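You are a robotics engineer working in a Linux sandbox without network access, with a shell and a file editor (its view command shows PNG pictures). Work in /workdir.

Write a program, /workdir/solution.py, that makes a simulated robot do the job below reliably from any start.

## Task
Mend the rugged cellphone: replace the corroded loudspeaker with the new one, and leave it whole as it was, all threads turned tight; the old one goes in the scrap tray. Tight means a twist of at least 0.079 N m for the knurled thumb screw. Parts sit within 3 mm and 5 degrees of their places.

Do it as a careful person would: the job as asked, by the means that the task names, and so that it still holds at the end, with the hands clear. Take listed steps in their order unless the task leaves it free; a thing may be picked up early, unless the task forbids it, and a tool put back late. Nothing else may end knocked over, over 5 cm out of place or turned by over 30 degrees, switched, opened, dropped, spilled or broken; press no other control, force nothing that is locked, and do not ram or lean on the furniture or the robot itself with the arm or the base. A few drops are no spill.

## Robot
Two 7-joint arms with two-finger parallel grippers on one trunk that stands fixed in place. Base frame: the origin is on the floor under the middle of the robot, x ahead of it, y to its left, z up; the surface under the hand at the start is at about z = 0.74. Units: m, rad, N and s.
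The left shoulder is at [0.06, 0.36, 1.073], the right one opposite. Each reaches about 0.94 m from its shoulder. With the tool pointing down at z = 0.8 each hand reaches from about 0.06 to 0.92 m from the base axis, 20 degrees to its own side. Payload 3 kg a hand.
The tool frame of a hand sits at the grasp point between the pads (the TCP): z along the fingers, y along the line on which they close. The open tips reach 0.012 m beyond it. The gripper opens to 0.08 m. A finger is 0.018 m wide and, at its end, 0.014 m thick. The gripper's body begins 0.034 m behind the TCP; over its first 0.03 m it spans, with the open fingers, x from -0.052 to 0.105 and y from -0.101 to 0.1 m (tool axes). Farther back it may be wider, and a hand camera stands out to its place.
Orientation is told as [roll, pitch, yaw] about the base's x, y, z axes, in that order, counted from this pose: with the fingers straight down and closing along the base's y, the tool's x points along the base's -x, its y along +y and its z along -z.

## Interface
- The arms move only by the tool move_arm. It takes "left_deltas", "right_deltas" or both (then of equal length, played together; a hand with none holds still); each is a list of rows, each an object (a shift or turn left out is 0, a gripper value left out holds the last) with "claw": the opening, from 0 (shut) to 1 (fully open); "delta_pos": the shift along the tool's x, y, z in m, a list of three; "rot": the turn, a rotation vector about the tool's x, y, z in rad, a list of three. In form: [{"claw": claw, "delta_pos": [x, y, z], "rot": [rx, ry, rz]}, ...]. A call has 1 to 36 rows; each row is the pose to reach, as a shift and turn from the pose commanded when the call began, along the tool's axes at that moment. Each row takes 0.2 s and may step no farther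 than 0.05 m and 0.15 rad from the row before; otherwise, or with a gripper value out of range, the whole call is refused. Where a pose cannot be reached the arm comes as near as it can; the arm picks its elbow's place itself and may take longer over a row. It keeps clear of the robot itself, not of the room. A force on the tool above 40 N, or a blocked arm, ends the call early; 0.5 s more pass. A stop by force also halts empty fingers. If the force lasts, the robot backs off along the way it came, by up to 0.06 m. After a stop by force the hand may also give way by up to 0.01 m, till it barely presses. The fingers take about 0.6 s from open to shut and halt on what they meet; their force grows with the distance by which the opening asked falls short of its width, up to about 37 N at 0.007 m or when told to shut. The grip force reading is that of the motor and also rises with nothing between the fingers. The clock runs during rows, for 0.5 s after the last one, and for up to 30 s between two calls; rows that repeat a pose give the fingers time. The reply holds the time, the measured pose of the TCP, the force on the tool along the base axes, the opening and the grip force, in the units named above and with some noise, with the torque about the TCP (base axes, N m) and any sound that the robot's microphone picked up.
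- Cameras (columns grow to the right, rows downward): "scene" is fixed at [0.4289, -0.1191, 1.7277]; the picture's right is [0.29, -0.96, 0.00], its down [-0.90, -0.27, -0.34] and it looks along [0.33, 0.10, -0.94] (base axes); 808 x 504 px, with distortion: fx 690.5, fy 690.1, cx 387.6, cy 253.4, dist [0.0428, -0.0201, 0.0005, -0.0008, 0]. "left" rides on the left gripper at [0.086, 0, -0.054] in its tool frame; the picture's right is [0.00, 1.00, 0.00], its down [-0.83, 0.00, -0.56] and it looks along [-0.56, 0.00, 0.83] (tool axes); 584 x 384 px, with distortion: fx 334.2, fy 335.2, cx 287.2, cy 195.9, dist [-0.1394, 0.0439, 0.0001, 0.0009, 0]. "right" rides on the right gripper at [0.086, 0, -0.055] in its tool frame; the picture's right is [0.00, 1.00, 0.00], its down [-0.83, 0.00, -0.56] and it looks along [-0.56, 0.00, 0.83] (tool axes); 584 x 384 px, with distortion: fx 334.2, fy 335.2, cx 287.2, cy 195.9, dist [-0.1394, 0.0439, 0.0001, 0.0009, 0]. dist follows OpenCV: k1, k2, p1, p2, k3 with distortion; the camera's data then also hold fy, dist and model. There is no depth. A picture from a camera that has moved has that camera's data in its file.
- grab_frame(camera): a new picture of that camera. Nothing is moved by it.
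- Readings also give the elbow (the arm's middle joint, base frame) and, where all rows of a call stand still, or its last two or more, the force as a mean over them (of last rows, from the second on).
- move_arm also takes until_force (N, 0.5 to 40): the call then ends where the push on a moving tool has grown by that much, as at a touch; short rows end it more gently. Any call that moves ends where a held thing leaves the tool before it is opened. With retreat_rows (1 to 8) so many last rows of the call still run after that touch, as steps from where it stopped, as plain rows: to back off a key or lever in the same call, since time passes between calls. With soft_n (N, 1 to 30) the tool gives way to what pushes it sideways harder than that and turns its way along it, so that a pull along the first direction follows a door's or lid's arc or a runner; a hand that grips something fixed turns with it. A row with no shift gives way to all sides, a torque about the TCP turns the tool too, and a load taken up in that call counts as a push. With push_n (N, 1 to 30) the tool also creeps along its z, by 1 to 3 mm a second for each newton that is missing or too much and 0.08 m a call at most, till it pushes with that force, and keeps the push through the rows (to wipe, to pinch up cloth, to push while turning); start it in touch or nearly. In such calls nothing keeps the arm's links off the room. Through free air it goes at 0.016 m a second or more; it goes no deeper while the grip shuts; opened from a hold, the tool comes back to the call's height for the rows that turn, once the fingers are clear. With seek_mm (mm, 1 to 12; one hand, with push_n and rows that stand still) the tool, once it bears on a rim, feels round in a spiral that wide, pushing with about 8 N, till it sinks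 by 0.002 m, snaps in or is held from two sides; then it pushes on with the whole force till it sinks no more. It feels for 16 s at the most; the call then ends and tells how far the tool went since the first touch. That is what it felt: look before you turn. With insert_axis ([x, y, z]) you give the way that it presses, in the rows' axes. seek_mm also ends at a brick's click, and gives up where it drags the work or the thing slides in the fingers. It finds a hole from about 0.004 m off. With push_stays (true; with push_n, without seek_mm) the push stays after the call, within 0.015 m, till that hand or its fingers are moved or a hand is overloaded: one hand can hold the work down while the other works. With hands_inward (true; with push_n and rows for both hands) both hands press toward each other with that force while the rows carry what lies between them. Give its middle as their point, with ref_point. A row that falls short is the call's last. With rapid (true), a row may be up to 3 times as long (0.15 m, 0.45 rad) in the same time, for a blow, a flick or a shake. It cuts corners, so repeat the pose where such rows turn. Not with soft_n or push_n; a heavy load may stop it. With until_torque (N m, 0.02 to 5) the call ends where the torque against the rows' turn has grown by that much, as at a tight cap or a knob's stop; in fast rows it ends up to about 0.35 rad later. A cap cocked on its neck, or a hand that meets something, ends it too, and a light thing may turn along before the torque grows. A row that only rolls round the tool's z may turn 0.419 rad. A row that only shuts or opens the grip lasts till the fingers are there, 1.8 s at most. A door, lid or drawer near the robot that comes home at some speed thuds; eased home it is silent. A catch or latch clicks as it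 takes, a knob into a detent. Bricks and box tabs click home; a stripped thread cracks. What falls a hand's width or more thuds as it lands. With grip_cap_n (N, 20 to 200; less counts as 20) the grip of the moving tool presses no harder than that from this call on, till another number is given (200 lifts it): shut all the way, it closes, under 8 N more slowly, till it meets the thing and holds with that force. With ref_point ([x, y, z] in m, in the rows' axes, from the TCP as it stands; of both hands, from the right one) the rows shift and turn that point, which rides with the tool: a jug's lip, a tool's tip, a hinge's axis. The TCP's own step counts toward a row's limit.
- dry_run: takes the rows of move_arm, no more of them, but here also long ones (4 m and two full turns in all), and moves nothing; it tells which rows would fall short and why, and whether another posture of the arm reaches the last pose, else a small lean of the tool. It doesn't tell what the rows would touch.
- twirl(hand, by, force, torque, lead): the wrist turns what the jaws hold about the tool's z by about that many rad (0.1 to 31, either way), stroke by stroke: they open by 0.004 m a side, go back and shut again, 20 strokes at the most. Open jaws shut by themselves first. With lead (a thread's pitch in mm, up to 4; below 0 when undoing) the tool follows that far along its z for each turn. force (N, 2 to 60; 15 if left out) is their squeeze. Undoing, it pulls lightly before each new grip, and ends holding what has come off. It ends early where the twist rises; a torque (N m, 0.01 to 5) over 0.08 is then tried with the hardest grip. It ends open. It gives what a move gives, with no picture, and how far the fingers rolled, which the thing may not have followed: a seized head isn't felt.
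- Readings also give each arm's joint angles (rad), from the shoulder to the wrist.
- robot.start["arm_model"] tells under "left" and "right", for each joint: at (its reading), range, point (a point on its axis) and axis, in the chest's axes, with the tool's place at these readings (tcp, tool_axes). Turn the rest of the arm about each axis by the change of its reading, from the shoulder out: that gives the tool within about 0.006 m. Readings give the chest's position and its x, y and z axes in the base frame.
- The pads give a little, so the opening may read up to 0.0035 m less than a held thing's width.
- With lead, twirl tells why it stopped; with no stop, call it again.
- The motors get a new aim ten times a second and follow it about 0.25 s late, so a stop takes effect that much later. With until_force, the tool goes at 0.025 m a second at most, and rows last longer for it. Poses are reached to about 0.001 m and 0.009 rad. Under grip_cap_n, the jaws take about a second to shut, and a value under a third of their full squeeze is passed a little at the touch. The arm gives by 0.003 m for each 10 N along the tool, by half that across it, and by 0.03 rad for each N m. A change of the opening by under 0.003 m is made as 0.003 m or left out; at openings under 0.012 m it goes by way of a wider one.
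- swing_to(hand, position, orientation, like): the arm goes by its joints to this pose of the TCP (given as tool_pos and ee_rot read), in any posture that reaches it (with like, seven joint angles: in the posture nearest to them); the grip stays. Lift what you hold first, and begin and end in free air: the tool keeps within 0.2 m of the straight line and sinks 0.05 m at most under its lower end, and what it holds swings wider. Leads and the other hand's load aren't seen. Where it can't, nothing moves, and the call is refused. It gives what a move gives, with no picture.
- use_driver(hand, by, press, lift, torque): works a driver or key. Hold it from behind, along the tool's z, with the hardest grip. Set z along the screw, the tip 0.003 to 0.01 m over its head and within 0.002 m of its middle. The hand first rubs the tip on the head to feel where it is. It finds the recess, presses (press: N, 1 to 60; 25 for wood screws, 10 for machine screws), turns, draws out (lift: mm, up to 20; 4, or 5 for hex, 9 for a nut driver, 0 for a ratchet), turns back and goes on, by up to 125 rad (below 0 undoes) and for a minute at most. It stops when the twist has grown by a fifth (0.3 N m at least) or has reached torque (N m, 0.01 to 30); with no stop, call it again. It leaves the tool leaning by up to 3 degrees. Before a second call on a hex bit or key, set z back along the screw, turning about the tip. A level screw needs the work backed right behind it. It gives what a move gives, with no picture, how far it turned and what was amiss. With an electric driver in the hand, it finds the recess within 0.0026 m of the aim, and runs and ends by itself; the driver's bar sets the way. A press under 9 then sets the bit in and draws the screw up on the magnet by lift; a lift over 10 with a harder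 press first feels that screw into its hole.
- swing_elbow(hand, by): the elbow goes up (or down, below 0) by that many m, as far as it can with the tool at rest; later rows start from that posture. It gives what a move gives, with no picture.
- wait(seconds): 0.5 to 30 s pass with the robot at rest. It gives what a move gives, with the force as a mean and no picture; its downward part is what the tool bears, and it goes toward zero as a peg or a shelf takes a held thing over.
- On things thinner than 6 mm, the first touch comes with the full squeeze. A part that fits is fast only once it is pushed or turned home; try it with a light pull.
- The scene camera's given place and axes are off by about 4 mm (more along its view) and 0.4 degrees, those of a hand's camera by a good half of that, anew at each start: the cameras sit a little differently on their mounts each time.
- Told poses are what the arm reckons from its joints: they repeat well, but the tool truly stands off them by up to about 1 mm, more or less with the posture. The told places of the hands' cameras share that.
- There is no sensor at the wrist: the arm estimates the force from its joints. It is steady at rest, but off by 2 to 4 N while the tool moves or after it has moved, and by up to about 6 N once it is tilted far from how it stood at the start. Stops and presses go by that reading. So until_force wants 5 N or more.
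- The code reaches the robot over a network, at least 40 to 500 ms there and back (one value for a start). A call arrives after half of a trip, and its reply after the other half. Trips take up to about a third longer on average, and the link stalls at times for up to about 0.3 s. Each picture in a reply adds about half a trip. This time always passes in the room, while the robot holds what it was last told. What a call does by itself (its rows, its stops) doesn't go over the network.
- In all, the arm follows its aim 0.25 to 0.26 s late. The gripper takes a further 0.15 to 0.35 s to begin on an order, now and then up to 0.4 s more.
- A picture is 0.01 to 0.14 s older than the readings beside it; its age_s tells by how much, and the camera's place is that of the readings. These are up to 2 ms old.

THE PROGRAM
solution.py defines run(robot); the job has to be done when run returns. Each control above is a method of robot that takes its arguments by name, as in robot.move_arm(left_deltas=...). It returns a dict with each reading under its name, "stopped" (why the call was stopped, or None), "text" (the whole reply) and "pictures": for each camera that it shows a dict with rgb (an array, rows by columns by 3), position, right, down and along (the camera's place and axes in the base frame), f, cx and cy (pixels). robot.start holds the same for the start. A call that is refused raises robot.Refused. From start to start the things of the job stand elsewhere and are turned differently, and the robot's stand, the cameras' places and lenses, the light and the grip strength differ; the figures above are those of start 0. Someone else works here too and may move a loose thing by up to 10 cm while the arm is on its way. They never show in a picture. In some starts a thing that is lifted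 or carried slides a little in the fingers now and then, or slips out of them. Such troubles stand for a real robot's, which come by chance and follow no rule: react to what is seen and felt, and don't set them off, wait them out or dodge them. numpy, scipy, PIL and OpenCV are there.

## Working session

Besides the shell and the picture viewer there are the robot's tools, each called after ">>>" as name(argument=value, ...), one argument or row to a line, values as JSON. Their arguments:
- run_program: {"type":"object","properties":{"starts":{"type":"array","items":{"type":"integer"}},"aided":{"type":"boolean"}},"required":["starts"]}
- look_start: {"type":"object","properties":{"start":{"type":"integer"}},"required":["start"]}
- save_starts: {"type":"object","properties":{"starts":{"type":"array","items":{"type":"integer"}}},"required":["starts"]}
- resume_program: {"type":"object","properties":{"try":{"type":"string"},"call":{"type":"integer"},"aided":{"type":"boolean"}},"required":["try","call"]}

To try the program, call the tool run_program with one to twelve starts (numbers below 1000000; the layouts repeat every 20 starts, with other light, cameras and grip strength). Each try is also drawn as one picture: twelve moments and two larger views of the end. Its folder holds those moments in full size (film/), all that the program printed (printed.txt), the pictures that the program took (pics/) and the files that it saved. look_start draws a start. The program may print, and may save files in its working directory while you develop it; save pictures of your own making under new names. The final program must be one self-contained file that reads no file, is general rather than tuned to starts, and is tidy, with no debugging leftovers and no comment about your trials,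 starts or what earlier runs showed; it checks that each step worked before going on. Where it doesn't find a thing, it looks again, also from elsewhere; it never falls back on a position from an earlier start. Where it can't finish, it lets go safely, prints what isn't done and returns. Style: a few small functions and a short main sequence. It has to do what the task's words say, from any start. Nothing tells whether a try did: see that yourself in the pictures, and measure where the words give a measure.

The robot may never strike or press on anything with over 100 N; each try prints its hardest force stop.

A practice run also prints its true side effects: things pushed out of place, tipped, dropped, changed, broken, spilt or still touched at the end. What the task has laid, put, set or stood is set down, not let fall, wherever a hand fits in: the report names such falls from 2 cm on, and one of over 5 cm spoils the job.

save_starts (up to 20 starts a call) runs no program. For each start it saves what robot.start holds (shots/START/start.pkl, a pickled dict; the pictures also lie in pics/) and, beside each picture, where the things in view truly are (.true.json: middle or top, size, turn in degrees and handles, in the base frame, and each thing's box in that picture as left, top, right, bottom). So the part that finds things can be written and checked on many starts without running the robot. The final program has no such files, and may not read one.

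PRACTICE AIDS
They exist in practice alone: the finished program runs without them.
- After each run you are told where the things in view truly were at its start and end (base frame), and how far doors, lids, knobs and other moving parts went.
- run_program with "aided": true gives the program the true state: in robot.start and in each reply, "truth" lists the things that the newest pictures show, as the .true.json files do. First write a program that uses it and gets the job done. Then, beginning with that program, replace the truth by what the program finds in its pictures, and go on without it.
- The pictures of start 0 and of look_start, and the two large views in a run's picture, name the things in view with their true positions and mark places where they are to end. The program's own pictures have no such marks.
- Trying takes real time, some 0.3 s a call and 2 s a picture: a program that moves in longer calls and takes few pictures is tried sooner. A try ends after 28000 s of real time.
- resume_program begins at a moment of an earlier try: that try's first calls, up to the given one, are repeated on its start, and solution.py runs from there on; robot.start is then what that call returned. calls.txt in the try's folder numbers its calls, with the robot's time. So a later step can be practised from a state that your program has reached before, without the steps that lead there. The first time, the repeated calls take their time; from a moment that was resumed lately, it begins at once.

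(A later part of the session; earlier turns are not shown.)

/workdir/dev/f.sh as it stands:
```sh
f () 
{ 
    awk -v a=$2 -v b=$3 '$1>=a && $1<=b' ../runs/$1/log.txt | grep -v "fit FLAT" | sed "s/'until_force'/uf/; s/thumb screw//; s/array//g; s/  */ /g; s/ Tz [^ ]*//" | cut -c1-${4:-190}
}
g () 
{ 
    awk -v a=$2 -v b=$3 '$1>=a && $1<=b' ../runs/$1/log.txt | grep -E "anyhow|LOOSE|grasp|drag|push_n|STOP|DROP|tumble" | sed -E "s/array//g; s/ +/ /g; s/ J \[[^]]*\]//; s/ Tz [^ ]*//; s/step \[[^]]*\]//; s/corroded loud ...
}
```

>>> resume_program(
  try="039_start96",
  call=297,
  aided=true,
)

```text
start 96: the program ran to its end; ended at 1056 s after 116 calls; force stops 1, the hardest at 40 N; side effects: none; picture: runs/042_start96/film.png
truly, at the start (base frame, m): new loudspeaker middle [0.732, -0.062, 0.755], turned -85.0 degrees; yellow rear shell middle [0.658, 0.06, 0.771], turned -90.0 degrees; knurled thumb screw middle [0.658, 0.115, 0.782], turned -90.0 degrees; knurled thumb screw middle [0.658, 0.005, 0.782], turned -90.0 degrees; scrap tray top [0.588, -0.18, 0.744], turned -90.0 degrees; scrap tray middle [0.588, -0.18, 0.751], turned -90.0 degrees; spare part rest middle [0.732, -0.062, 0.746], turned -85.0 degrees; rugged cellphone middle [0.658, 0.06, 0.766], turned -90.0 degrees; screw stand middle [0.738, 0.26, 0.746], turned -90.0 degrees; leaflet middle [0.943, 0.051, 0.873], turned -79.0 degrees
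truly, at the end (base frame, m): new loudspeaker middle [0.658, 0.033, 0.764], turned -90.0 degrees; grey inner frame middle [0.55, 0.156, 0.743], turned -41.0 degrees; blue battery middle [0.554, -0.031, 0.744], turned 41.0 degrees; yellow rear shell middle [0.543, 0.059, 0.75], turned 0.0 degrees; knurled thumb screw middle [0.738, 0.285, 0.754], turned -89.0 degrees; knurled thumb screw middle [0.738, 0.237, 0.753], turned -100.0 degrees; corroded loudspeaker middle [0.589, -0.18, 0.747], turned 0.0 degrees; scrap tray top [0.588, -0.18, 0.744], turned -90.0 degrees; scrap tray middle [0.588, -0.18, 0.751], turned -90.0 degrees; screw stand middle [0.738, 0.261, 0.746], turned -90.0 degrees
calls 396 looks 30 t 1055.9
```

```bash
cd /workdir/dev; . f.sh; g 042_start96 0 999 | sed "s/new loudspeaker/NEW/" | grep -v "fit LOOSE"; python sm.py 042
```

```text
 286 862.4 anyhow NEW [1, 2, 3] [(1.16, ([655.0, 30.8, 772.3, -14.5, 13.0, -8.9]))] true [654, 31, 768, -16.0, 15]
 300 895.5 move_ l 14 {uf: 8} [658.8 31.9 790.2 -16.4 12.9 -9.1] F [-1.4 -0.4 2.2] w 0.0417 g 0.0 STOP 
 302 897.5 grasp NOGRIP NEW [657.6 31.9 780.6 -14.5 13.2 -8.8] true [654, 31, 768, -16.0, 15]
 310 909.6 move_ l 13 {uf: 8} [658.2 31.3 788.9 74.6 9.6 13.2] F [-1.4 0.7 1.4] w 0.027 g 0.1 STOP 
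 312 911.7 grasp NOGRIP NEW [657.1 31.8 781.9 72.5 9.9 13.4] true [654, 30, 768, -16.0, 15]
 316 920.8 move_ l 25 {uf: 6} [654.4 29.6 787.5 -15.2 0.1 -0.4] F [ 0.5 -0.5 0.4] w 0.0 g 30.7 STOP 
 317 922.6 move_ l 25 {'push_n': 7, uf: 12} [663.4 30.8 782.7 -15.2 0.1 -0.3] F [-0.5 -1.0 1.9] w 0.0 g 30.7 STOP 
 318 924.1 drag [654.6 30.9 773.3 -15.2 13.5 -9.6] [664.5 31.0 773.3 -15.2 13.5 -9.6] true [659, 30, 767, -16.0, 0]
 328 933.8 anyhow NEW [14, 15, 16] [(1.17, ([659.4, 29.7, 771.4, -16.2, 1.1, -0.8]))] true [659, 30, 767, -16.0, 0]
 334 947.2 move_ l 14 {uf: 8} [659.8 29.1 791.8 -15.5 0.1 -0.2] F [-0.2 -0.6 2.1] w 0.0417 g 0.0 STOP 
 336 949.2 grasp NOGRIP NEW [659.5 29.8 780.4 -15.4 0.0 -0.0] true [659, 30, 767, -16.0, 0]
 342 959.3 move_ l 14 {uf: 8} [659.9 29.8 785.2 74.5 0.0 -0.3] F [-1.6 0.3 1.7] w 0.0273 g 0.0 STOP 
 344 961.5 grasp NOGRIP NEW [659.5 29.8 780.4 74.5 0.0 0.0] true [659, 30, 767, -16.0, 0]
 348 970.8 move_ l 25 {uf: 6} [659.9 29.8 782.8 -15.5 -0.2 0.0] F [-1.1 -0.6 1.3] w 0.0 g 31.0 STOP 
 349 972.2 move_ l 25 {'push_n': 7, uf: 12} [665.9 30.6 782.9 -15.5 -0.1 0.0] F [-1.0 -0.6 0.8] w 0.0099 g 0.0 STOP ['stops so far: 1, the hardest at 40 N', 'stopped in r
 350 973.8 drag [659.5 29.8 771.4 -15.5 0.0 -0.0] [665.9 30.3 771.4 -15.5 0.0 -0.0] true [664, 30, 767, -16.0, 0]
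 356 980.6 move_ l 14 {uf: 8} [664.7 29.3 791.9 -15.8 -0.1 -0.2] F [0.3 0.0 1.3] w 0.0417 g 0.0 STOP ['stops so far: 1, the hardest at 40 N']
 358 982.5 grasp NOGRIP NEW [664.2 29.7 780.4 -15.6 0.0 -0.0] true [664, 30, 767, -16.0, 0]
 365 993.6 grasp ok NEW [664.4 29.7 780.4 74.2 0.0 0.0] true [664, 29, 767, -16.0, 0]
 370 1010.9 move_ l 4 {uf: 6} [611.1 283.1 757.1 -98.1 -0.4 0.1] F [-0.5 0.6 2.7] w 0.0186 g 39.7 STOP ['stops so far: 1, the hardest at 40 N']
 372 1014.6 tumbled NEW [664.4 29.7 771.4 74.2 0.0 0.0] -> [610.6 282.9 750.0 -98.0 0.0 0.0]
 381 1030.0 grasp ok NEW [611.4 284.2 757.0 172.0 0.0 0.0] true [611, 284, 744, 172.0, 0]
 388 1045.1 move_ l 13 {uf: 6} [658.6 33.4 778.0 -90.2 -0.1 -0.1] F [ 0.1 -1.0 2.4] w 0.0267 g 40.1 STOP ['stops so far: 1, the hardest at 40 N']
042_start96 g41 |7 any(z768,t15) NOGRIP@302 NOGRIP@312 drag@318 low@322:loudspeaker=0.49 any(z767,t0) NOGRIP@336 NOGRIP@344 drag@350 NOGRIP@358 tumble@372 ok0.3
```

```bash
cd /workdir/dev; for s in 92 93 94 98 99; do grep -B1 -E "'push_n': 7" ../runs/039_start$s/log.txt | grep -v "^--" | sed -E "s/ +/ /g; s/ J \[[^]]*\]//; s/ Tz [^ ]*//; s/\['stops so far[^']*'(, )?//" | awk 'NR%2==1{a=$7" "$8" "$9} NR%2==0{print "'$s'", a, "->", $0}' | cut -c1-250; done | grep -E "STOP"; grep -h "stopped in row" ../runs/039_start94/log.txt | grep push_n | cut -c150-
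```

```text
94 6} [526.2 124.0 ->  519 1336.5 move_ l 25 {'push_n': 7} [495.3 132.9 759.7 -59.8 0.0 0.0] F [0.9 1.0 0.2] w 0.0088 g 0.0 STOP 'stopped in row 19 (left hand): the force on the tool passed its limit at 40 N (the readings are from after the stop); th
99 6} [541.5 123.0 ->  532 1370.0 move_ l 25 {'push_n': 7} [511.4 150.1 760.2 -43.8 0.1 -0.1] F [-1.6 1.1 0.0] w 0.0001 g 0.1 STOP 'stopped in row 23 (left hand): the force on the tool passed its limit at 40 N (the readings are from after the stop); 
9 g 34.0 STOP ['the right tool went since the first touch: [-0.0011, -0.0008, 0.0001]', 'stopped in row 3 (right hand): it sank and bears again, or is held from two sides; the commanded pose is now the measured one']
'stops so far: 1, the hardest at 40 N', 'stopped in row 19 (left hand): the force on the tool passed its limit at 40 N (the readings are from after the stop); the commanded pose is now the me']
```

```bash
cd /workdir; ls; ls dev; wc -l dev/sol.py; cat dev/ed.py; sed -n 1,330p dev/sol.py
```

```text
dev
pics
runs
shots
solution.py
start0
R.pkl
R_sp.pkl
a.png
b.png
core.py
e1.py
e10.py
e11.py
e12.py
e2.py
e3.py
e4.py
e5.py
e6.py
e7.py
e8.py
e9.py
ed.py
f.sh
hook.py
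lg.sh
lk.py
loc.py
mf.py
mont.py
p.out
p.py
res.py
s4.py
sc0.png
sc1.png
sc2.png
sc3.png
sl.py
sm.py
sol.py
sol_v1.py
sol_v2.py
sol_v3.py
t1.py
t10.py
t11.py
t12.py
t13.py
t14.py
t15.py
t2.py
t3.py
t4.py
t5.py
t6.py
t7.py
t8.py
t9.py
tr.py
tw.py
vl.py
x1.py
x2.py
x3.py
x4.py
x5.py
x6.py
xlib.py
914 dev/sol.py
s = open('/workdir/dev/sol.py').read()
def rep(a, b, n=1):
    global s
    assert s.count(a) == n, (s.count(a), a)
    s = s.replace(a, b)
def between(a, b, new):
    global s
    i = s.index(a); j = s.index(b, i) if b else len(s)
    s = s[:i] + new + s[j:]
def save(extra=''):
    open('/workdir/dev/sol.py', 'w').write(s)
    open('/workdir/solution.py', 'w').write(s + open('/workdir/dev/hook.py').read() + extra)
"""Replace the loudspeaker of a rugged cellphone, looking with the two hand cameras.

Poses are 4x4 matrices in the base frame. A part's pose lies in the middle of its top face,
z up, x along the phone; a hand's pose is its TCP, z up along the fingers, y across the jaws.
"""
from collections import namedtuple
from itertools import chain, product

import cv2
import numpy as np
from scipy.spatial.transform import Rotation

MM = 0.001
TABLE = 0.74
TIPS = 0.0125      # from the TCP to the ends of the fingers
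CLEAR = 0.041      # above the table: the top of the closed phone
REACH = 0.79       # from the shoulder, with the fingers straight down
ALONG = -np.pi / 2  # the yaw at which the phone is first looked for
PITCH = 0.8        # of the thumb screws, in mm
TIGHT = 0.079      # N m
THREAD = 0.0042    # the way of a thumb screw from resting on its thread to tight
GAP = 0.007        # between a part and an open finger
SMALL = 0.03       # a load narrower than this doesn't block the camera's view
STEEP = 0.6        # the most that the hand can lean near the table, any way
LEAN = 0.96        # the most that it can lean away from its camera
TRIES = 6
TAPS = np.array([(0, 0), (-2, 0), (2, 0), (-1, 2), (-1, -2), (1, -2), (1, 2), (4, 0), (-4, 0)]) * 0.52 * MM
CELL, CELLS = 0.004, 100  # of a map of the table: the size of a cell, and how many lie each side of its middle
FLIP = np.diag([-1.0, 1.0, -1.0, 1.0])


class Stuck(Exception):
    """A step can't be finished."""


class Slipped(Exception):
    """The held part has left the fingers."""


# ---------------------------------------------------------------- geometry

def pose(x=0.0, y=0.0, z=0.0, yaw=0.0, pitch=0.0, roll=0.0):
    m = np.eye(4)
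    m[:3, :3] = Rotation.from_euler('ZXY', [yaw, roll, pitch]).as_matrix()
    m[:3, 3] = x, y, z
    return m


def numbers(m):
    return np.r_[m[:3, 3], Rotation.from_matrix(m[:3, :3]).as_euler('ZXY')[[0, 2, 1]]]


def nudge(m, step):
    """The pose shifted by step[:3] and turned by step[3:], in its own axes."""
    change = np.eye(4)
    change[:3, :3] = Rotation.from_rotvec(step[3:]).as_matrix()
    change[:3, 3] = step[:3]
    return m @ change


def offset(a, b):
    """The step that nudges a to b."""
    change = np.linalg.inv(a) @ b
    return np.r_[change[:3, 3], Rotation.from_matrix(change[:3, :3]).as_rotvec()]


def place(at, points):
    return points @ at[:3, :3].T + at[:3, 3]


def raised(m, by):
    return pose(z=by) @ m


def at_height(m, z):
    return raised(m, z - m[2, 3])


def level(m):
    return pose(*numbers(m)[:4])


def apart(a, b):
    return np.linalg.norm(a[:2, 3] - b[:2, 3])


def tilt(m):
    return np.arccos(np.clip(m[2, 2], -1, 1))


def heading(a, b):
    """The yaw of the line between two poses, taken in its outward sense."""
    return wrap(np.arctan2(*(b - a)[1::-1, 3]), np.pi)


def wrap(angle, period=2 * np.pi):
    return (angle + period / 2) % period - period / 2


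# ---------------------------------------------------------------- what the parts look like

LIGHT = np.array([1.0, 0.0, 0.0])
DARK = -np.array([0.5, 0.7, 0.0])
GOLD = np.array([0.7, 0.0, -0.7])
RED = np.array([0.7, -0.7, 0.0])
RUST = np.array([0.9, -0.5, 0.0])
STEEL = np.array([0.2, -0.2, 0.8])
PALE = np.array([0.7, -0.5, 0.4])
GREY = np.array([3.0, -3.0, 0.0])


def spaced(count):
    count = int(round(count))
    return (np.arange(count) + 0.5) / max(count, 1) * 2 - 1


def edge(tone, long, wide, corner=0.0, x=0.0, y=0.0, z=0.0, wall=0.0, gap=2.0, keep=None):
    """Points round a rounded rectangle (mm). For each, five vectors: its place, the edge's direction,
    the way in, the change of colour on going in, and the way to the foot of its wall."""
    half = [long / 2 - corner, wide / 2 - corner]
    rows = []
    for side in range(4):
        c, s = np.cos(side * np.pi / 2), np.sin(side * np.pi / 2)
        out, along = half[side % 2], half[1 - side % 2]
        local = [(out + corner, t * along, 0.0) for t in spaced(2 * along / gap)]
        local += [(out + corner * np.cos(t), along + corner * np.sin(t), t)
                  for t in (spaced(corner * np.pi / 2 / gap) + 1) * np.pi / 4]
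        rows += [(x + c * u - s * v, y + s * u + c * v, t + side * np.pi / 2) for u, v, t in local]
    return np.array([[(u * MM, v * MM, z * MM), (-np.sin(t), np.cos(t), 0), (-np.cos(t), -np.sin(t), 0), tone,
                      (0, 0, wall * MM)] for u, v, t in rows if keep is None or keep(u, v)])


def ring(tone, size, **where):
    return edge(tone, size, size, size / 2, gap=min(size / 5, 2), **where)


def flank(model, x, z):
    """A model drawn on the side of a part that is up when it has pitched over, round that point (mm)."""
    turned = model @ pose(pitch=np.pi / 2)[:3, :3]
    turned[:, 0] += x * MM, 0, z * MM
    turned[:, 3] = model[:, 3]
    return turned


def knurl(up):
    """The two rims of a lying screw's head, as far down as its band shines."""
    rims = [edge(PALE, 16.2, 16.2, 8.1, z=z, gap=1.2, keep=lambda u, v: u < -up) for z in (-0.5, -7.5)]
    rims[0][:, 2], rims[1][:, 2] = (0, 0, -1), (0, 0, 1)
    return np.vstack(rims)


# height: of the top over the foot; least: the share of its edges that has to be seen;
# twin: the turn after which it looks the same; width: between the jaws; rise: of the TCP over the top in a grip;
# guises: further models, each with a pitch at which the part can rest
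Part = namedtuple('Part', 'name model height least twin width rise guises', defaults=(2 * np.pi, 0.0, 0.0, ()))
ROUND = 0.001

SHELL = Part('rear shell', np.vstack(
    [edge(DARK, 33.9, 39.9, 4, x=-6), ring(DARK, 10.7, x=-35), edge(GOLD, 127.2, 57.2, 9, wall=-20, gap=8)]
    + [edge(DARK, 1.65, 22, x=x, gap=5.4) for x in (21, 25, 29, 33, 37)]), 0.020, 0.6, width=0.058, rise=-0.002)
BATTERY = Part('battery', np.vstack(
    [edge(LIGHT, 44.3, 35.35, x=4.2)] + [edge(GOLD, 5.8, 5.15, x=-23.7, y=y, keep=lambda u, v: u > -26)
                                         for y in (-8, 0, 8)]), 0.008, 0.7, width=0.038, rise=0.006)
FRAME = Part('inner frame', np.vstack(
    [edge(LIGHT, 94.7, 46.8, gap=2.5, keep=lambda u, v: abs(u) > 34), ring(DARK, 4.4, x=-40.7),
     edge(GOLD, 6, 24, x=-30.9, z=4, wall=-4, gap=1.5, keep=lambda u, v: u < -31.4)]
    + [edge(DARK, 1.1, 18, x=x, gap=6) for x in (34.6, 37.1)]), 0.002, 0.6, width=0.047, rise=0.010)
NEW = Part('new loudspeaker', np.vstack(
    [edge(DARK, 12.9, 19.8, 3, z=-1, gap=1.2), edge(LIGHT, 7.4, 12.1, 1.7, z=-1, gap=1.2)]),
    0.007, 0.7, np.pi, 0.028, 0.009, [(flank(edge(STEEL, 6, 28, 0.5, wall=-19, gap=1.2), -10, -4), np.pi / 2),
                                      (edge(STEEL, 20, 28, 2, z=-7, wall=6, gap=1.2), np.pi)])
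OLD = Part('corroded loudspeaker', edge(RUST, 20, 28, 2, z=-1, gap=1.2), 0.007, 0.58, np.pi, 0.028, 0.009,
           [(edge(tone, 20, 28, 2, z=-1, wall=-6, gap=1.2), 0.0) for tone in (-RED, GOLD)]
           + [(flank(edge(tone, 6, 28, 0.5, wall=-19, gap=1.2), -10, -4), np.pi / 2) for tone in (-RED, GOLD)])
SHANK = flank(edge(PALE, 10, 2.7, 0.8, gap=1.2, keep=lambda u, v: u < 3), -0.8, -13)
SCREW = Part('thumb screw', ring(STEEL, 16, z=-0.6), 0.018, 0.7, ROUND, 0.016, 0.0035,
             [(knurl(3.5), 1.0), (ring(GREY, 15.7, z=-0.3, wall=-7), 1.0), (np.vstack([knurl(4), SHANK]), np.pi / 2),
              (ring(STEEL, 16, z=-7.5), np.pi)])
UPPER, LOWER = SCREW._replace(name='upper thumb screw'), SCREW._replace(name='lower thumb screw')
TIP = SCREW._replace(model=edge(DARK, 3.2, 3.2, 1.6, z=-18, gap=0.5, keep=lambda u, v: u < 0.2))
POSTS = Part('open phone', np.vstack([ring(GOLD, 9.45, x=x) for x in (-55.3, 55.3)]), 0.0385, 0.7, np.pi)
POCKET = Part('speaker pocket', np.vstack(
    [edge(GOLD, 3.4, 5.4, y=y, gap=1) for y in (-6, 6)] + [edge(DARK, 23.2, 31.4, z=3, wall=-3)]), 0.021, 0.65, np.pi)
STAND = Part('screw stand', edge(DARK, 35.8, 89.7, wall=-2, gap=3), 0.002, 0.75, np.pi)
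TRAY = Part('scrap tray', edge(RED, 85.5, 111, 8, z=-2, wall=-16.5, gap=5), 0.022, 0.55, np.pi)
REST = Part('spare part rest', edge(LIGHT, 70, 70, 8, gap=4), 0.003, 0.75, np.pi / 2)

# how far a fit may move a pose (m, rad): lying flat, flat at any height, lying anyhow, between the jaws
FLAT = np.array([1, 1, 1e-6, 1e-5, 1e-5, 1])
LEVEL = np.array([1, 1, 0.003, 1e-5, 1e-5, 1])
LOOSE = np.array([1, 1, 0.005, 0.05, 0.05, 1])
FREE = np.array([1, 1, 1, 0.5, 0.5, 1])
HELD = np.array([0.005, 0.001, 0.002, 0.005, 0.02, 0.01])
SIDEWAYS = np.array([0.005, 0.002, 1e-6, 1e-5, 1e-5, 1e-5])


# ---------------------------------------------------------------- seeing

def project(rows, onto):
    """The places and inward normals of an outline under a mapping onto a plane."""
    uv, along, inward = (onto(rows[:, 0] + 1e-4 * way) for way in (0, rows[:, 1], rows[:, 2]))
    normal = (along - uv)[:, ::-1] * [1, -1]
    normal /= np.linalg.norm(normal, axis=1)[:, None] + 1e-15
    return uv, normal * np.sign(np.sum(normal * (inward - uv), 1))[:, None]


class Look:
    """One picture of a hand camera."""

    def __init__(self, picture, hand, mount):
        self.lens, self.hand, self.camera = picture, hand, hand @ mount
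        self.rgb = cv2.GaussianBlur(picture['rgb'].astype(np.float32), (0, 0), 0.6)

    def pixels(self, points, camera=None):
        camera = self.camera if camera is None else camera
        ahead = (points - camera[:3, 3]) @ camera[:3, :3]
        x, y = (np.clip(ahead[..., k] / np.maximum(ahead[..., 2], MM), -2, 2) for k in (0, 1))
        k1, k2, p1, p2, k3 = self.lens['dist']
        r = x * x + y * y
        grow = 1 + r * (k1 + r * (k2 + r * k3))
        u = x * grow + 2 * p1 * x * y + p2 * (r + 2 * x * x)
        v = y * grow + 2 * p2 * x * y + p1 * (r + 2 * y * y)
        return np.stack([self.lens['f'] * u + self.lens['cx'], self.lens['fy'] * v + self.lens['cy']], -1)

    def inside(self, uv):
        return np.all((uv > 3) & (uv < np.array(self.rgb.shape[1::-1]) - 4), -1)

    def colours(self, uv, rgb=None):
        return cv2.remap(self.rgb if rgb is None else rgb, uv.astype(np.float32), None, cv2.INTER_CUBIC,
                         borderMode=cv2.BORDER_REPLICATE)

    def pixel_size(self, at):
        return np.linalg.norm(self.camera[:3, 3] - at[:3, 3]) / self.lens['f']

    def top_view(self, at, cells, cell):
        """The plane of a pose seen from above (rows along its x), and which cells are in the picture."""
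        x, y = np.mgrid[-cells:cells + 1, -cells:cells + 1] * cell
        uv = self.pixels(place(at, np.dstack([x, y, 0 * x])))
        soft = cv2.GaussianBlur(self.rgb, (0, 0), 0.5 * cell / self.pixel_size(at))
        return self.colours(uv, soft), self.inside(uv)

    def outline(self, model, at):
        """The model as the camera sees it: a wall that faces the camera ends at its foot."""
        eye, model = place(np.linalg.inv(at), self.camera[:3, 3]), model.copy()
        facing = np.sum((eye - model[:, 0]) * model[:, 2], 1) < 0
        model[facing, 0] += model[facing, 4]
        return model

    def edges(self, model, at, reach):
        """Pairs each point of the model with the best edge within so many pixels.
        Gives the points, their edges' pixels and normals, and how many points might have been paired."""
        rows = self.outline(model, at)
        uv, normal = project(rows, lambda points: self.pixels(place(at, points)))
        steps = np.arange(-reach - 1, reach + 1.1, 0.5)
        colours = self.colours(uv[:, None] + steps[:, None] * normal[:, None])
        profile = np.einsum('nsc,nc->ns', colours, rows[:, 3])
        slope = (profile[:, 2:] - profile[:, :-2]) / (colours.mean((1, 2))[:, None] + 15)
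        peak = (slope[:, 1:-1] >= slope[:, 2:]) & (slope[:, 1:-1] > slope[:, :-2])
        best = np.argmax(slope[:, 1:-1] * peak / (1 + (steps[2:-2] / reach) ** 2), 1)
        each = np.arange(len(rows))
        before, top, after = (slope[each, best + k] for k in range(3))
        shift = steps[best + 2] + 0.25 * (after - before) / np.maximum(2 * top - before - after, 1e-6)
        seen = self.inside(uv)
        good = seen & peak[each, best] & (top > 0.04)
        return rows[good, 0], (uv + shift[:, None] * normal)[good], normal[good], max(seen.sum(), 0.6 * len(rows))

    def misses(self, edges, at, camera=None):
        points, uv, normal, _ = edges
        return np.sum((self.pixels(place(at, points), camera) - uv) * normal, 1)

    def match(self, part, at):
        """The share of the part's edges that the picture shows where they belong."""
        edges = self.edges(part.model, at, 2)
        return np.sum(np.abs(self.misses(edges, at)) < 1) / edges[3]


def solve(misses, step, give, reach):
    """Least squares that heeds stray edges little and keeps the step to about `give`."""
    for _ in range(3):
        miss = misses(step)
        weight = 1 / np.hypot(1, miss / max(0.4, reach / 4))
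        slopes = np.array([misses(step + 1e-6 * unit) - miss for unit in np.eye(len(step))]) * 1e6
        step = step - np.linalg.lstsq(np.vstack([(slopes * weight).T, np.diag(1 / give)]),
                                      np.r_[miss * weight, step / give], rcond=None)[0]
    return step


def fit(looks, part, guess, give, reach=8):
    """Pulls the part's model onto the pictures' edges; gives its pose and how well it matches."""
    flat, step = level(guess), np.zeros(6)
    lie = np.linalg.inv(flat) @ guess
    for pixels in (reach, reach * 0.6, 3, 2):
        edges = [(look, look.edges(part.model, nudge(flat, step) @ lie, pixels)) for look in looks]
        step = solve(lambda x: np.concatenate([look.misses(each, nudge(flat, x) @ lie) for look, each in edges]),
                     step, give, pixels)
    at = nudge(flat, step) @ lie
    return at, np.mean([look.match(part, at) for look in looks])


def candidates(look, model, near, spread, turn, lie=np.eye(4)):
    """The three poses within a distance and a turn of a level pose at which the picture is most like the model,
    each with how many pixels it may be off."""
    size = np.linalg.norm(model[:, 0], axis=1).max()
    cell = max(size / 22, look.pixel_size(near), spread / 100)
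    border = int(max(size * 1.3, 0.02) / cell) + 2
    top, seen = look.top_view(near, int(spread / cell) + border, cell)
    top = np.log(np.maximum(cv2.GaussianBlur(top, (0, 0), 0.7), 0) + 20)
    field = np.dstack(np.gradient(top, axis=(0, 1)))
    field *= seen[..., None] / (np.linalg.norm(field, axis=2, keepdims=True) + 0.05)
    eye = place(np.linalg.inv(near), look.camera[:3, 3])

    def shadow(points):
        return (eye + (points - eye) * (eye[2] / (eye[2] - points[:, 2:])))[:, :2]

    best, best_yaw = -np.inf, 0.0
    for yaw in turn * spaced(max(1, 2 * turn * size / cell / 1.5)):
        turned = pose(yaw=yaw) @ lie
        rows = look.outline(model, near @ turned)
        points, normals = project(rows, lambda points: shadow(place(turned, points)))
        stamp = np.zeros((2 * border + 1, 2 * border + 1, 6), np.float32)
        cells = np.clip(np.round(points / cell).astype(int) + border, 0, 2 * border)
        np.add.at(stamp, tuple(cells.T), (normals[:, :, None] * rows[:, None, 3] / len(rows)).reshape(-1, 6))
        score = cv2.matchTemplate(field.astype(np.float32), stamp, cv2.TM_CCORR)
        best_yaw = np.where(score > best, yaw, best_yaw)
        best = np.maximum(score, best)
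    for _ in range(3):
        row, column = np.unravel_index(np.argmax(best), best.shape)
        x, y = (np.array([row, column]) - len(best) // 2) * cell
        yield near @ pose(x, y, 0, best_yaw[row, column]) @ lie, 3 + 2 * cell / look.pixel_size(near)
        cv2.circle(best, (int(column), int(row)), max(2, border // 3), -1e9, -1)
```

```bash
cd /workdir; sed -n 330,640p dev/sol.py
```

```text
        cv2.circle(best, (int(column), int(row)), max(2, border // 3), -1e9, -1)


def search(look, part, near, spread, turn=np.pi):
    """The poses near a pose, and tilted like it, at which a picture shows the part; the likeliest first."""
    flat = level(near)
    guesses = candidates(look, part.model, flat, spread, min(turn, part.twin / 2), np.linalg.inv(flat) @ near)
    found = [fit([look], part, at, LEVEL, reach) for at, reach in [*guesses, (near, 8)]]
    return [at for at, match in sorted(found, key=lambda each: -each[1]) if match > 0.45]


def shapes(part):
    """The part with each of its models, and the pitch at which that holds."""
    return [(part, 0.0)] + [(part._replace(model=model), pitch) for model, pitch in part.guises]


def bare(look, near):
    """A map of the table round a place: 1 in the cells that show nothing else."""
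    top, seen = look.top_view(pose(*near[:2, 3], TABLE), CELLS, CELL)
    tint = np.log(np.maximum(top, 0) + 10)
    tint -= np.median(tint[seen], 0)
    shade = tint.mean(2)
    return np.uint8(seen & (np.abs(tint - shade[..., None]).max(2) < 0.1) & (np.abs(shade) < 0.5))


def free_spots(look, near, needed):
    """The places on the table with so much bare room round them, the nearest first."""
    room = cv2.distanceTransform(np.pad(bare(look, near), 1), cv2.DIST_L2, 5)[1:-1, 1:-1] * CELL
    steps = (np.argwhere(room > needed) - CELLS) * CELL
    return (pose(*(near[:2, 3] + step), TABLE) for step in sorted(steps, key=np.linalg.norm))


def anyhow(looks, part, near, spread):
    """The poses, in any attitude and at any height, at which several looks show the part, each with a score
    that is high where it matches well, shows its face and has bare table round it; the best first."""
    lies = [(shape, pose(pitch=pitch)) for shape, pitch in shapes(part)]
    if part.width > SMALL:
        lies += [(part, pose(**{way: by})) for way in ('pitch', 'roll') for by in (0.35, -0.35)]
    found, alone = [], cv2.blur(np.mean([bare(look, near) for look in looks], 0), (11, 11))
    for look, (shape, lie) in product(looks, lies):
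        for at, _ in candidates(look, shape.model, pose(*near[:2, 3], TABLE + 0.02), spread,
                                np.pi if tilt(lie) else part.twin / 2, lie):
            ray = look.camera[:3, 3] - at[:3, 3]
            at = max((pose(*ray / ray[2] * up) @ at for up in np.arange(-0.021, 0.04, 0.003)),
                     key=lambda at: sum(each.match(shape, at) for each in looks))
            at, match = fit(looks, shape, at, LEVEL if part.twin == ROUND else FREE)
            if match > 0.52 and min(at[2, 3], (at @ pose(z=-part.height))[2, 3]) > TABLE - 0.004:
                cell = np.clip((at - near)[:2, 3] / CELL + CELLS, 0, 2 * CELLS).astype(int)
                found.append((match + 0.15 * (shape is part) + 0.4 * alone[tuple(cell)], at))
    return sorted(found, key=lambda each: -each[0])


# ---------------------------------------------------------------- moving

class Hand:
    """One arm with its camera. Rows count from the pose last told, so that is kept as `aim`."""

    def __init__(self, robot, side):
        self.robot, self.side, self.sign, self.load = robot, side, {'left': 1, 'right': -1}[side], None
        self.read(robot.start)
        self.aim = self.at
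        self.shoulder = np.add(robot.start['chest position'], robot.start['arm_model'][side]['point'][0])
        low, high = robot.start['arm_model'][side]['range'][6]
        self.wrist_middle, self.wrist_reach = (low + high) / 2, (high - low) / 2 - 0.1
        picture, camera = robot.start['pictures'][side], np.eye(4)
        camera[:3] = np.transpose([picture[key] for key in ('right', 'down', 'along', 'position')])
        self.mount = nudge(np.eye(4), offset(self.at, camera))

    def read(self, reply):
        roll, pitch, yaw = reply[self.side + '_ee_rot']
        self.at = pose(*reply[self.side + '_tool_pos'], yaw, pitch) @ pose(roll=roll)
        self.width, self.stopped = reply[self.side + '_width'], reply['stopped']
        self.swivel, self.wrist = reply[self.side + '_joint angles'][2::4]
        self.twist = reply[self.side + '_torque'][2]

    def bearing(self, at):
        return np.arctan2(*(at[:3, 3] - self.shoulder)[1::-1])

    def strain(self, at):
        """How far a place lies beyond reach with the fingers straight down."""
        return max(0.0, np.linalg.norm((at[:3, 3] - self.shoulder)[:2]) - REACH)

    def easy_yaw(self, at):
        """The yaw at which the wrist would stand in the middle of its range at that place."""
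        return (numbers(self.aim)[3] - self.sign * (self.wrist - self.wrist_middle)
                + self.bearing(at) - self.bearing(self.aim))

    def facing(self, at):
        """The two wrists are mirror images: the right hand takes things the other way round."""
        return at if self.side == 'left' else at @ pose(yaw=np.pi)

    def leaning(self, at):
        """The pose with the fingers leaning outward as far as is needed to reach it."""
        out, lean = self.bearing(at), np.eye(4)
        lean[:3, 3] = at[:3, 3]
        return lean @ pose(yaw=out, pitch=-5 * self.strain(at)) @ pose(yaw=-out) @ np.linalg.inv(lean) @ at

    def over(self, at):
        """The pose high enough for the fingers and their load to pass over everything."""
        return at_height(at, max(at[2, 3], TABLE + CLEAR + TIPS + (self.load.height if self.load else 0.014)))

    def play(self, path, opening=None, **options):
        steps = [offset(self.aim @ FLIP, at @ FLIP).tolist() for at in path]
        rows = [dict(delta_pos=step[:3], rot=step[3:]) for step in steps]
        if opening is not None:
            rows[0]['claw'] = min(opening / 0.08, 1.0)
        self.read(self.robot.move_arm(**{self.side + '_deltas': rows}, **options))
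        self.aim = self.at if self.stopped else path[-1]
        if self.load and (self.width < self.load.width - 0.005 or 'left the tool' in (self.stopped or '')):
            self.load = None
            raise Slipped('a part has slipped out of the fingers')

    def move(self, goal, opening=None, step=None, settle=0, **options):
        """Goes straight to a pose, turning the way round that the wrist allows."""
        pace, turn = (0.008, 0.08) if self.load else (0.04, 0.12)
        start, end, middle = numbers(self.aim), numbers(goal), self.easy_yaw(goal)
        end[3] = middle + np.clip(wrap(end[3] - middle), -self.wrist_reach, self.wrist_reach)
        rows = max(np.linalg.norm((end - start)[:3]) / (step or pace), np.linalg.norm((end - start)[3:]) / turn)
        goal = pose(*end)
        path = [pose(*each) for each in np.linspace(start, end, int(rows) + 2)[1:]] + [goal] * settle
        for first in range(0, len(path), 25):
            self.play(path[first:first + 25], opening, **options)
            if self.stopped and options:
                return
            if self.stopped:
                raise Stuck(f'the {self.side} arm was stopped: {self.stopped}')
        if settle:
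            miss = offset(goal, self.at)
            self.aim = nudge(goal, miss / 2 if np.linalg.norm(miss * [1, 1, 1, 0.1, 0.1, 0.1]) < 0.0025 else miss)

    def lower(self, goal, force=6, step=0.002):
        """Goes down gently to a pose, or as far as it can; gives the height that is left."""
        self.move(goal, step=step, until_force=force)
        if self.stopped:
            self.aim = at_height(goal, self.at[2, 3])
        return self.at[2, 3] - goal[2, 3]

    def seek(self):
        self.play([self.aim] * 3, push_n=8, seek_mm=3)
        self.aim = self.at

    def rise(self):
        self.move(self.over(self.aim), step=0.006, until_force=20)
        if self.stopped:
            raise Stuck(f'the {self.side} hand is caught')

    def jaws(self, opening):
        self.load = None
        self.play([self.aim], opening)

    def twirl(self, screw, **options):
        """Sets the open jaws on a screw's head and turns it; gives the reply."""
        self.jaws(SCREW.width + 0.008)
        self.move(pose(*screw[:2, 3], screw[2, 3] + SCREW.rise, numbers(self.at)[3]), step=0.002)
        reply = self.robot.twirl(hand=self.side, **options)
        self.read(reply)
        self.aim = self.at
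        return reply

    def look(self, view):
        """Takes a picture from a pose. An elbow that has sagged is raised first, lest the shoulder wind up."""
        if abs(self.swivel) > 0.4:
            self.read(self.robot.swing_elbow(hand=self.side, by=0.2))
        self.move(view, None if self.load else 0.08, settle=2)
        return Look(self.robot.grab_frame(camera=self.side)['pictures'][self.side], self.at, self.mount)

    def view(self, at, height):
        """The pose at that height over a place from which the camera has it in sight."""
        back = min(0.0, 0.054 - 0.6 * height)
        return self.leaning(self.over(self.facing(level(at)) @ pose(back, 0, height)))

    def overview(self, at, height, yaw):
        """The pose that high over the table from which the camera looks outward at a place."""
        return self.leaning(pose(*at[:2, 3], TABLE + height, yaw) @ pose(0.054 - 0.6 * height))

    def retire(self):
        self.move(pose(0.45, self.sign * 0.4, TABLE + 0.26), 0.08)


def calibrate(hand, shell):
    """Finds how the camera truly sits on the hand, from views of the shell from all sides."""
    easy = hand.easy_yaw(shell)
    views = [(1, 0.0, 0.16), (1, 0.07, 0.06), (1, -0.07, 0.06), (2, 0.0, 0.045), (0, 0.0, 0.045), (-1, 0.0, 0.08),
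             (-2, 0.0, 0.045)]
    looks = [hand.look(hand.leaning(pose(*shell[:3, 3], easy + hand.sign * yaw) @ pose(0, aside, up)))
             for yaw, aside, up in views]
    found = search(looks[0], SHELL, shell, 0.03, 0.2)
    shell, step = at_height(found[0], shell[2, 3]) if found else shell, np.zeros(12)
    give = np.r_[FLAT, [0.01] * 3, [0.004] * 3]
    for pixels in (20, 12, 7, 4, 2, 2):
        model = SHELL.model if pixels < 5 else SHELL.model[SHELL.model[:, 0, 0] < 0.015]
        edges = [(look, look.edges(model, nudge(shell, step[:6]), pixels)) for look in looks]
        step = solve(lambda x: np.concatenate([
            look.misses(each, nudge(shell, x[:6]), look.hand @ nudge(hand.mount, x[6:])) for look, each in edges]),
            step, give, pixels)
        for look in looks:
            look.camera = look.hand @ nudge(hand.mount, step[6:])
    if np.median([look.match(SHELL, nudge(shell, step[:6])) for look in looks]) < 0.6:
        raise Stuck(f'the pictures of the {hand.side} camera make no sense')
    hand.mount = nudge(hand.mount, step[6:])


def measure(hand, part, near):
    """The pose of a part that lies about like that, from two close looks; or None."""
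    view = hand.view(near, 0.045)
    aside = hand.look(view @ pose(0, -np.copysign(0.04, view[0, 1]), 0.02))
    for shape in [shape for shape, pitch in shapes(part) if pitch == 0]:
        for at in search(aside, shape, near, 0.02, 0.3)[:1]:
            looks = [aside, hand.look(hand.view(at, 0.045))]
            at, match = fit(looks, shape, at, LOOSE)
            buried = at[2, 3] - part.height - 0.012 * tilt(at) < TABLE - 0.003
            if match > (0.8 if buried else part.least):
                top = near[2, 3] if abs(at[2, 3] - near[2, 3]) < 0.0015 else at[2, 3]
                return fit(looks, shape, at_height(level(at), top), FLAT, 4)[0] if tilt(at) < 0.05 else at
    return None


def plainly(part, at, before):
    """Of the poses that look the same, the one that is turned as before, or, if overturned, that pitches forward."""
    if tilt(at) > STEEP:
        return at @ pose(yaw=np.pi) if numbers(at)[4] < 0 and part.twin <= np.pi else at
    turn = numbers(at)[3] - numbers(before)[3]
    return at @ pose(yaw=wrap(turn, part.twin) - turn)


def grasp(hand, part, grip, gap):
    """Sets the jaws round a part with that gap each side and shuts them; tells whether they hold it."""
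    grip = at_height(grip, max(grip[2, 3], TABLE + TIPS + 0.0037 * tilt(grip)))
    hand.move(hand.over(grip @ pose(z=0.013)), part.width + 2 * gap, settle=1)
    if hand.lower(grip, 8) < max(0.002, TIPS - part.rise - 0.0035):
        hand.jaws(0.0)
    if abs(hand.width + 0.001 - part.width) < 0.002:
        return True
    let_go(hand, part, gap)
    return False


def let_go(hand, part, gap=GAP):
    hand.jaws(part.width + 2 * gap)
    hand.rise()


def way_out(hand, at):
    """The direction in which the most bare table lies beside a pose, within the hand's reach."""
    free = cv2.blur(np.float32(bare(hand.look(hand.overview(at, 0.25, 0.0)), at)), (11, 11))

    def room(way):
        cells = np.round(CELLS + np.outer(way, np.linspace(0.02, 0.08, 7)) / CELL).astype(int)
        return free[tuple(cells)].mean() - 5 * hand.strain(pose(*0.05 * way) @ at)

    return max((np.array([np.cos(turn), np.sin(turn)]) for turn in np.pi * spaced(24)), key=room)


def drag(hand, part, at):
    """Draws a part clear with the shut fingers on its top; gives the pose that it should then have."""
    way = 0.05 * way_out(hand, at)
    top = pose(*place(at, np.array([0, 0, -0.004])), 0.0 if part.twin == ROUND else numbers(hand.facing(at))[3])
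    hand.move(hand.over(hand.leaning(raised(top, 0.04))), 0.0, settle=3)
    hand.lower(at_height(hand.aim, TABLE + TIPS))
    hand.play([pose(*way * share) @ hand.aim for share in np.linspace(0.04, 1, 25)], push_n=7, until_force=12)
    hand.aim = hand.at
    hand.rise()
    return pose(*(hand.at - top)[:2, 3]) @ at


def lift(hand, part, at):
    """Lifts the gripped part from its pose; gives its pose in the hand, which the jaws have centred."""
    x, _, z, yaw, pitch, _ = numbers(np.linalg.inv(hand.at) @ at)
    hand.load = part
    hand.rise()
    return pose(x, 0, z, np.pi * round(yaw / np.pi), pitch)


def lay_down(hand):
    """Lowers the load till it or the fingers touch, and lets go."""
    hand.lower(at_height(hand.aim, TABLE + TIPS))
    let_go(hand, hand.load)


def tumble(hand, part, at, spot):
    """Lays a gripped part that has overturned at a spot, as near upright as it can rest; gives its pose then."""
    grip = lift(hand, part, at)
    rests = [pitch for _, pitch in shapes(part) if pitch > 0 or part.twin != ROUND]
    rest = min(rests, key=lambda pitch: (pitch < tilt(grip) - STEEP - 0.1, pitch))
    goal = spot @ pose(z=0.01, yaw=hand.bearing(spot) - hand.sign * np.pi / 2, pitch=rest)
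    hand.move(raised(hand.over(goal @ np.linalg.inv(grip)), 0.008), settle=2)
    lay_down(hand)
    return goal


def carry(hand, grip, goal):
    """Carries the part over its goal, a long one lengthwise lest it roll over in a fall.
    Gives its pose in the hand as it is then seen."""
    end = hand.over(hand.leaning(goal @ np.linalg.inv(grip)))
    if hand.load.width > SMALL and apart(hand.aim, end) > 0.03:
        for at in [pose(*each[:3, 3], heading(hand.aim, end)) for each in (hand.aim, end)]:
            hand.move(hand.leaning(at))
    look = hand.look(end)
    fits = [(*fit([look], hand.load, look.hand @ raised(grip, -slid), HELD, 12), slid)
            for slid in np.arange(0, TIPS - hand.load.rise, 0.004)]
    at, match, _ = max(fits, key=lambda each: each[1] - 5 * each[2])
    return np.linalg.inv(look.hand) @ at if match > hand.load.least else grip


def put(hand, grip, goal, slack):
    """Lowers the held part to its goal, feeling for it if it lands on a rim; tells whether it got there."""
    down = hand.leaning(goal @ np.linalg.inv(grip))
    hand.move(at_height(down, hand.aim[2, 3] - 0.003))
    if hand.lower(raised(down, -0.005)) - 0.005 > slack:
        hand.seek()
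    return abs(hand.at[2, 3] - down[2, 3]) < slack
```

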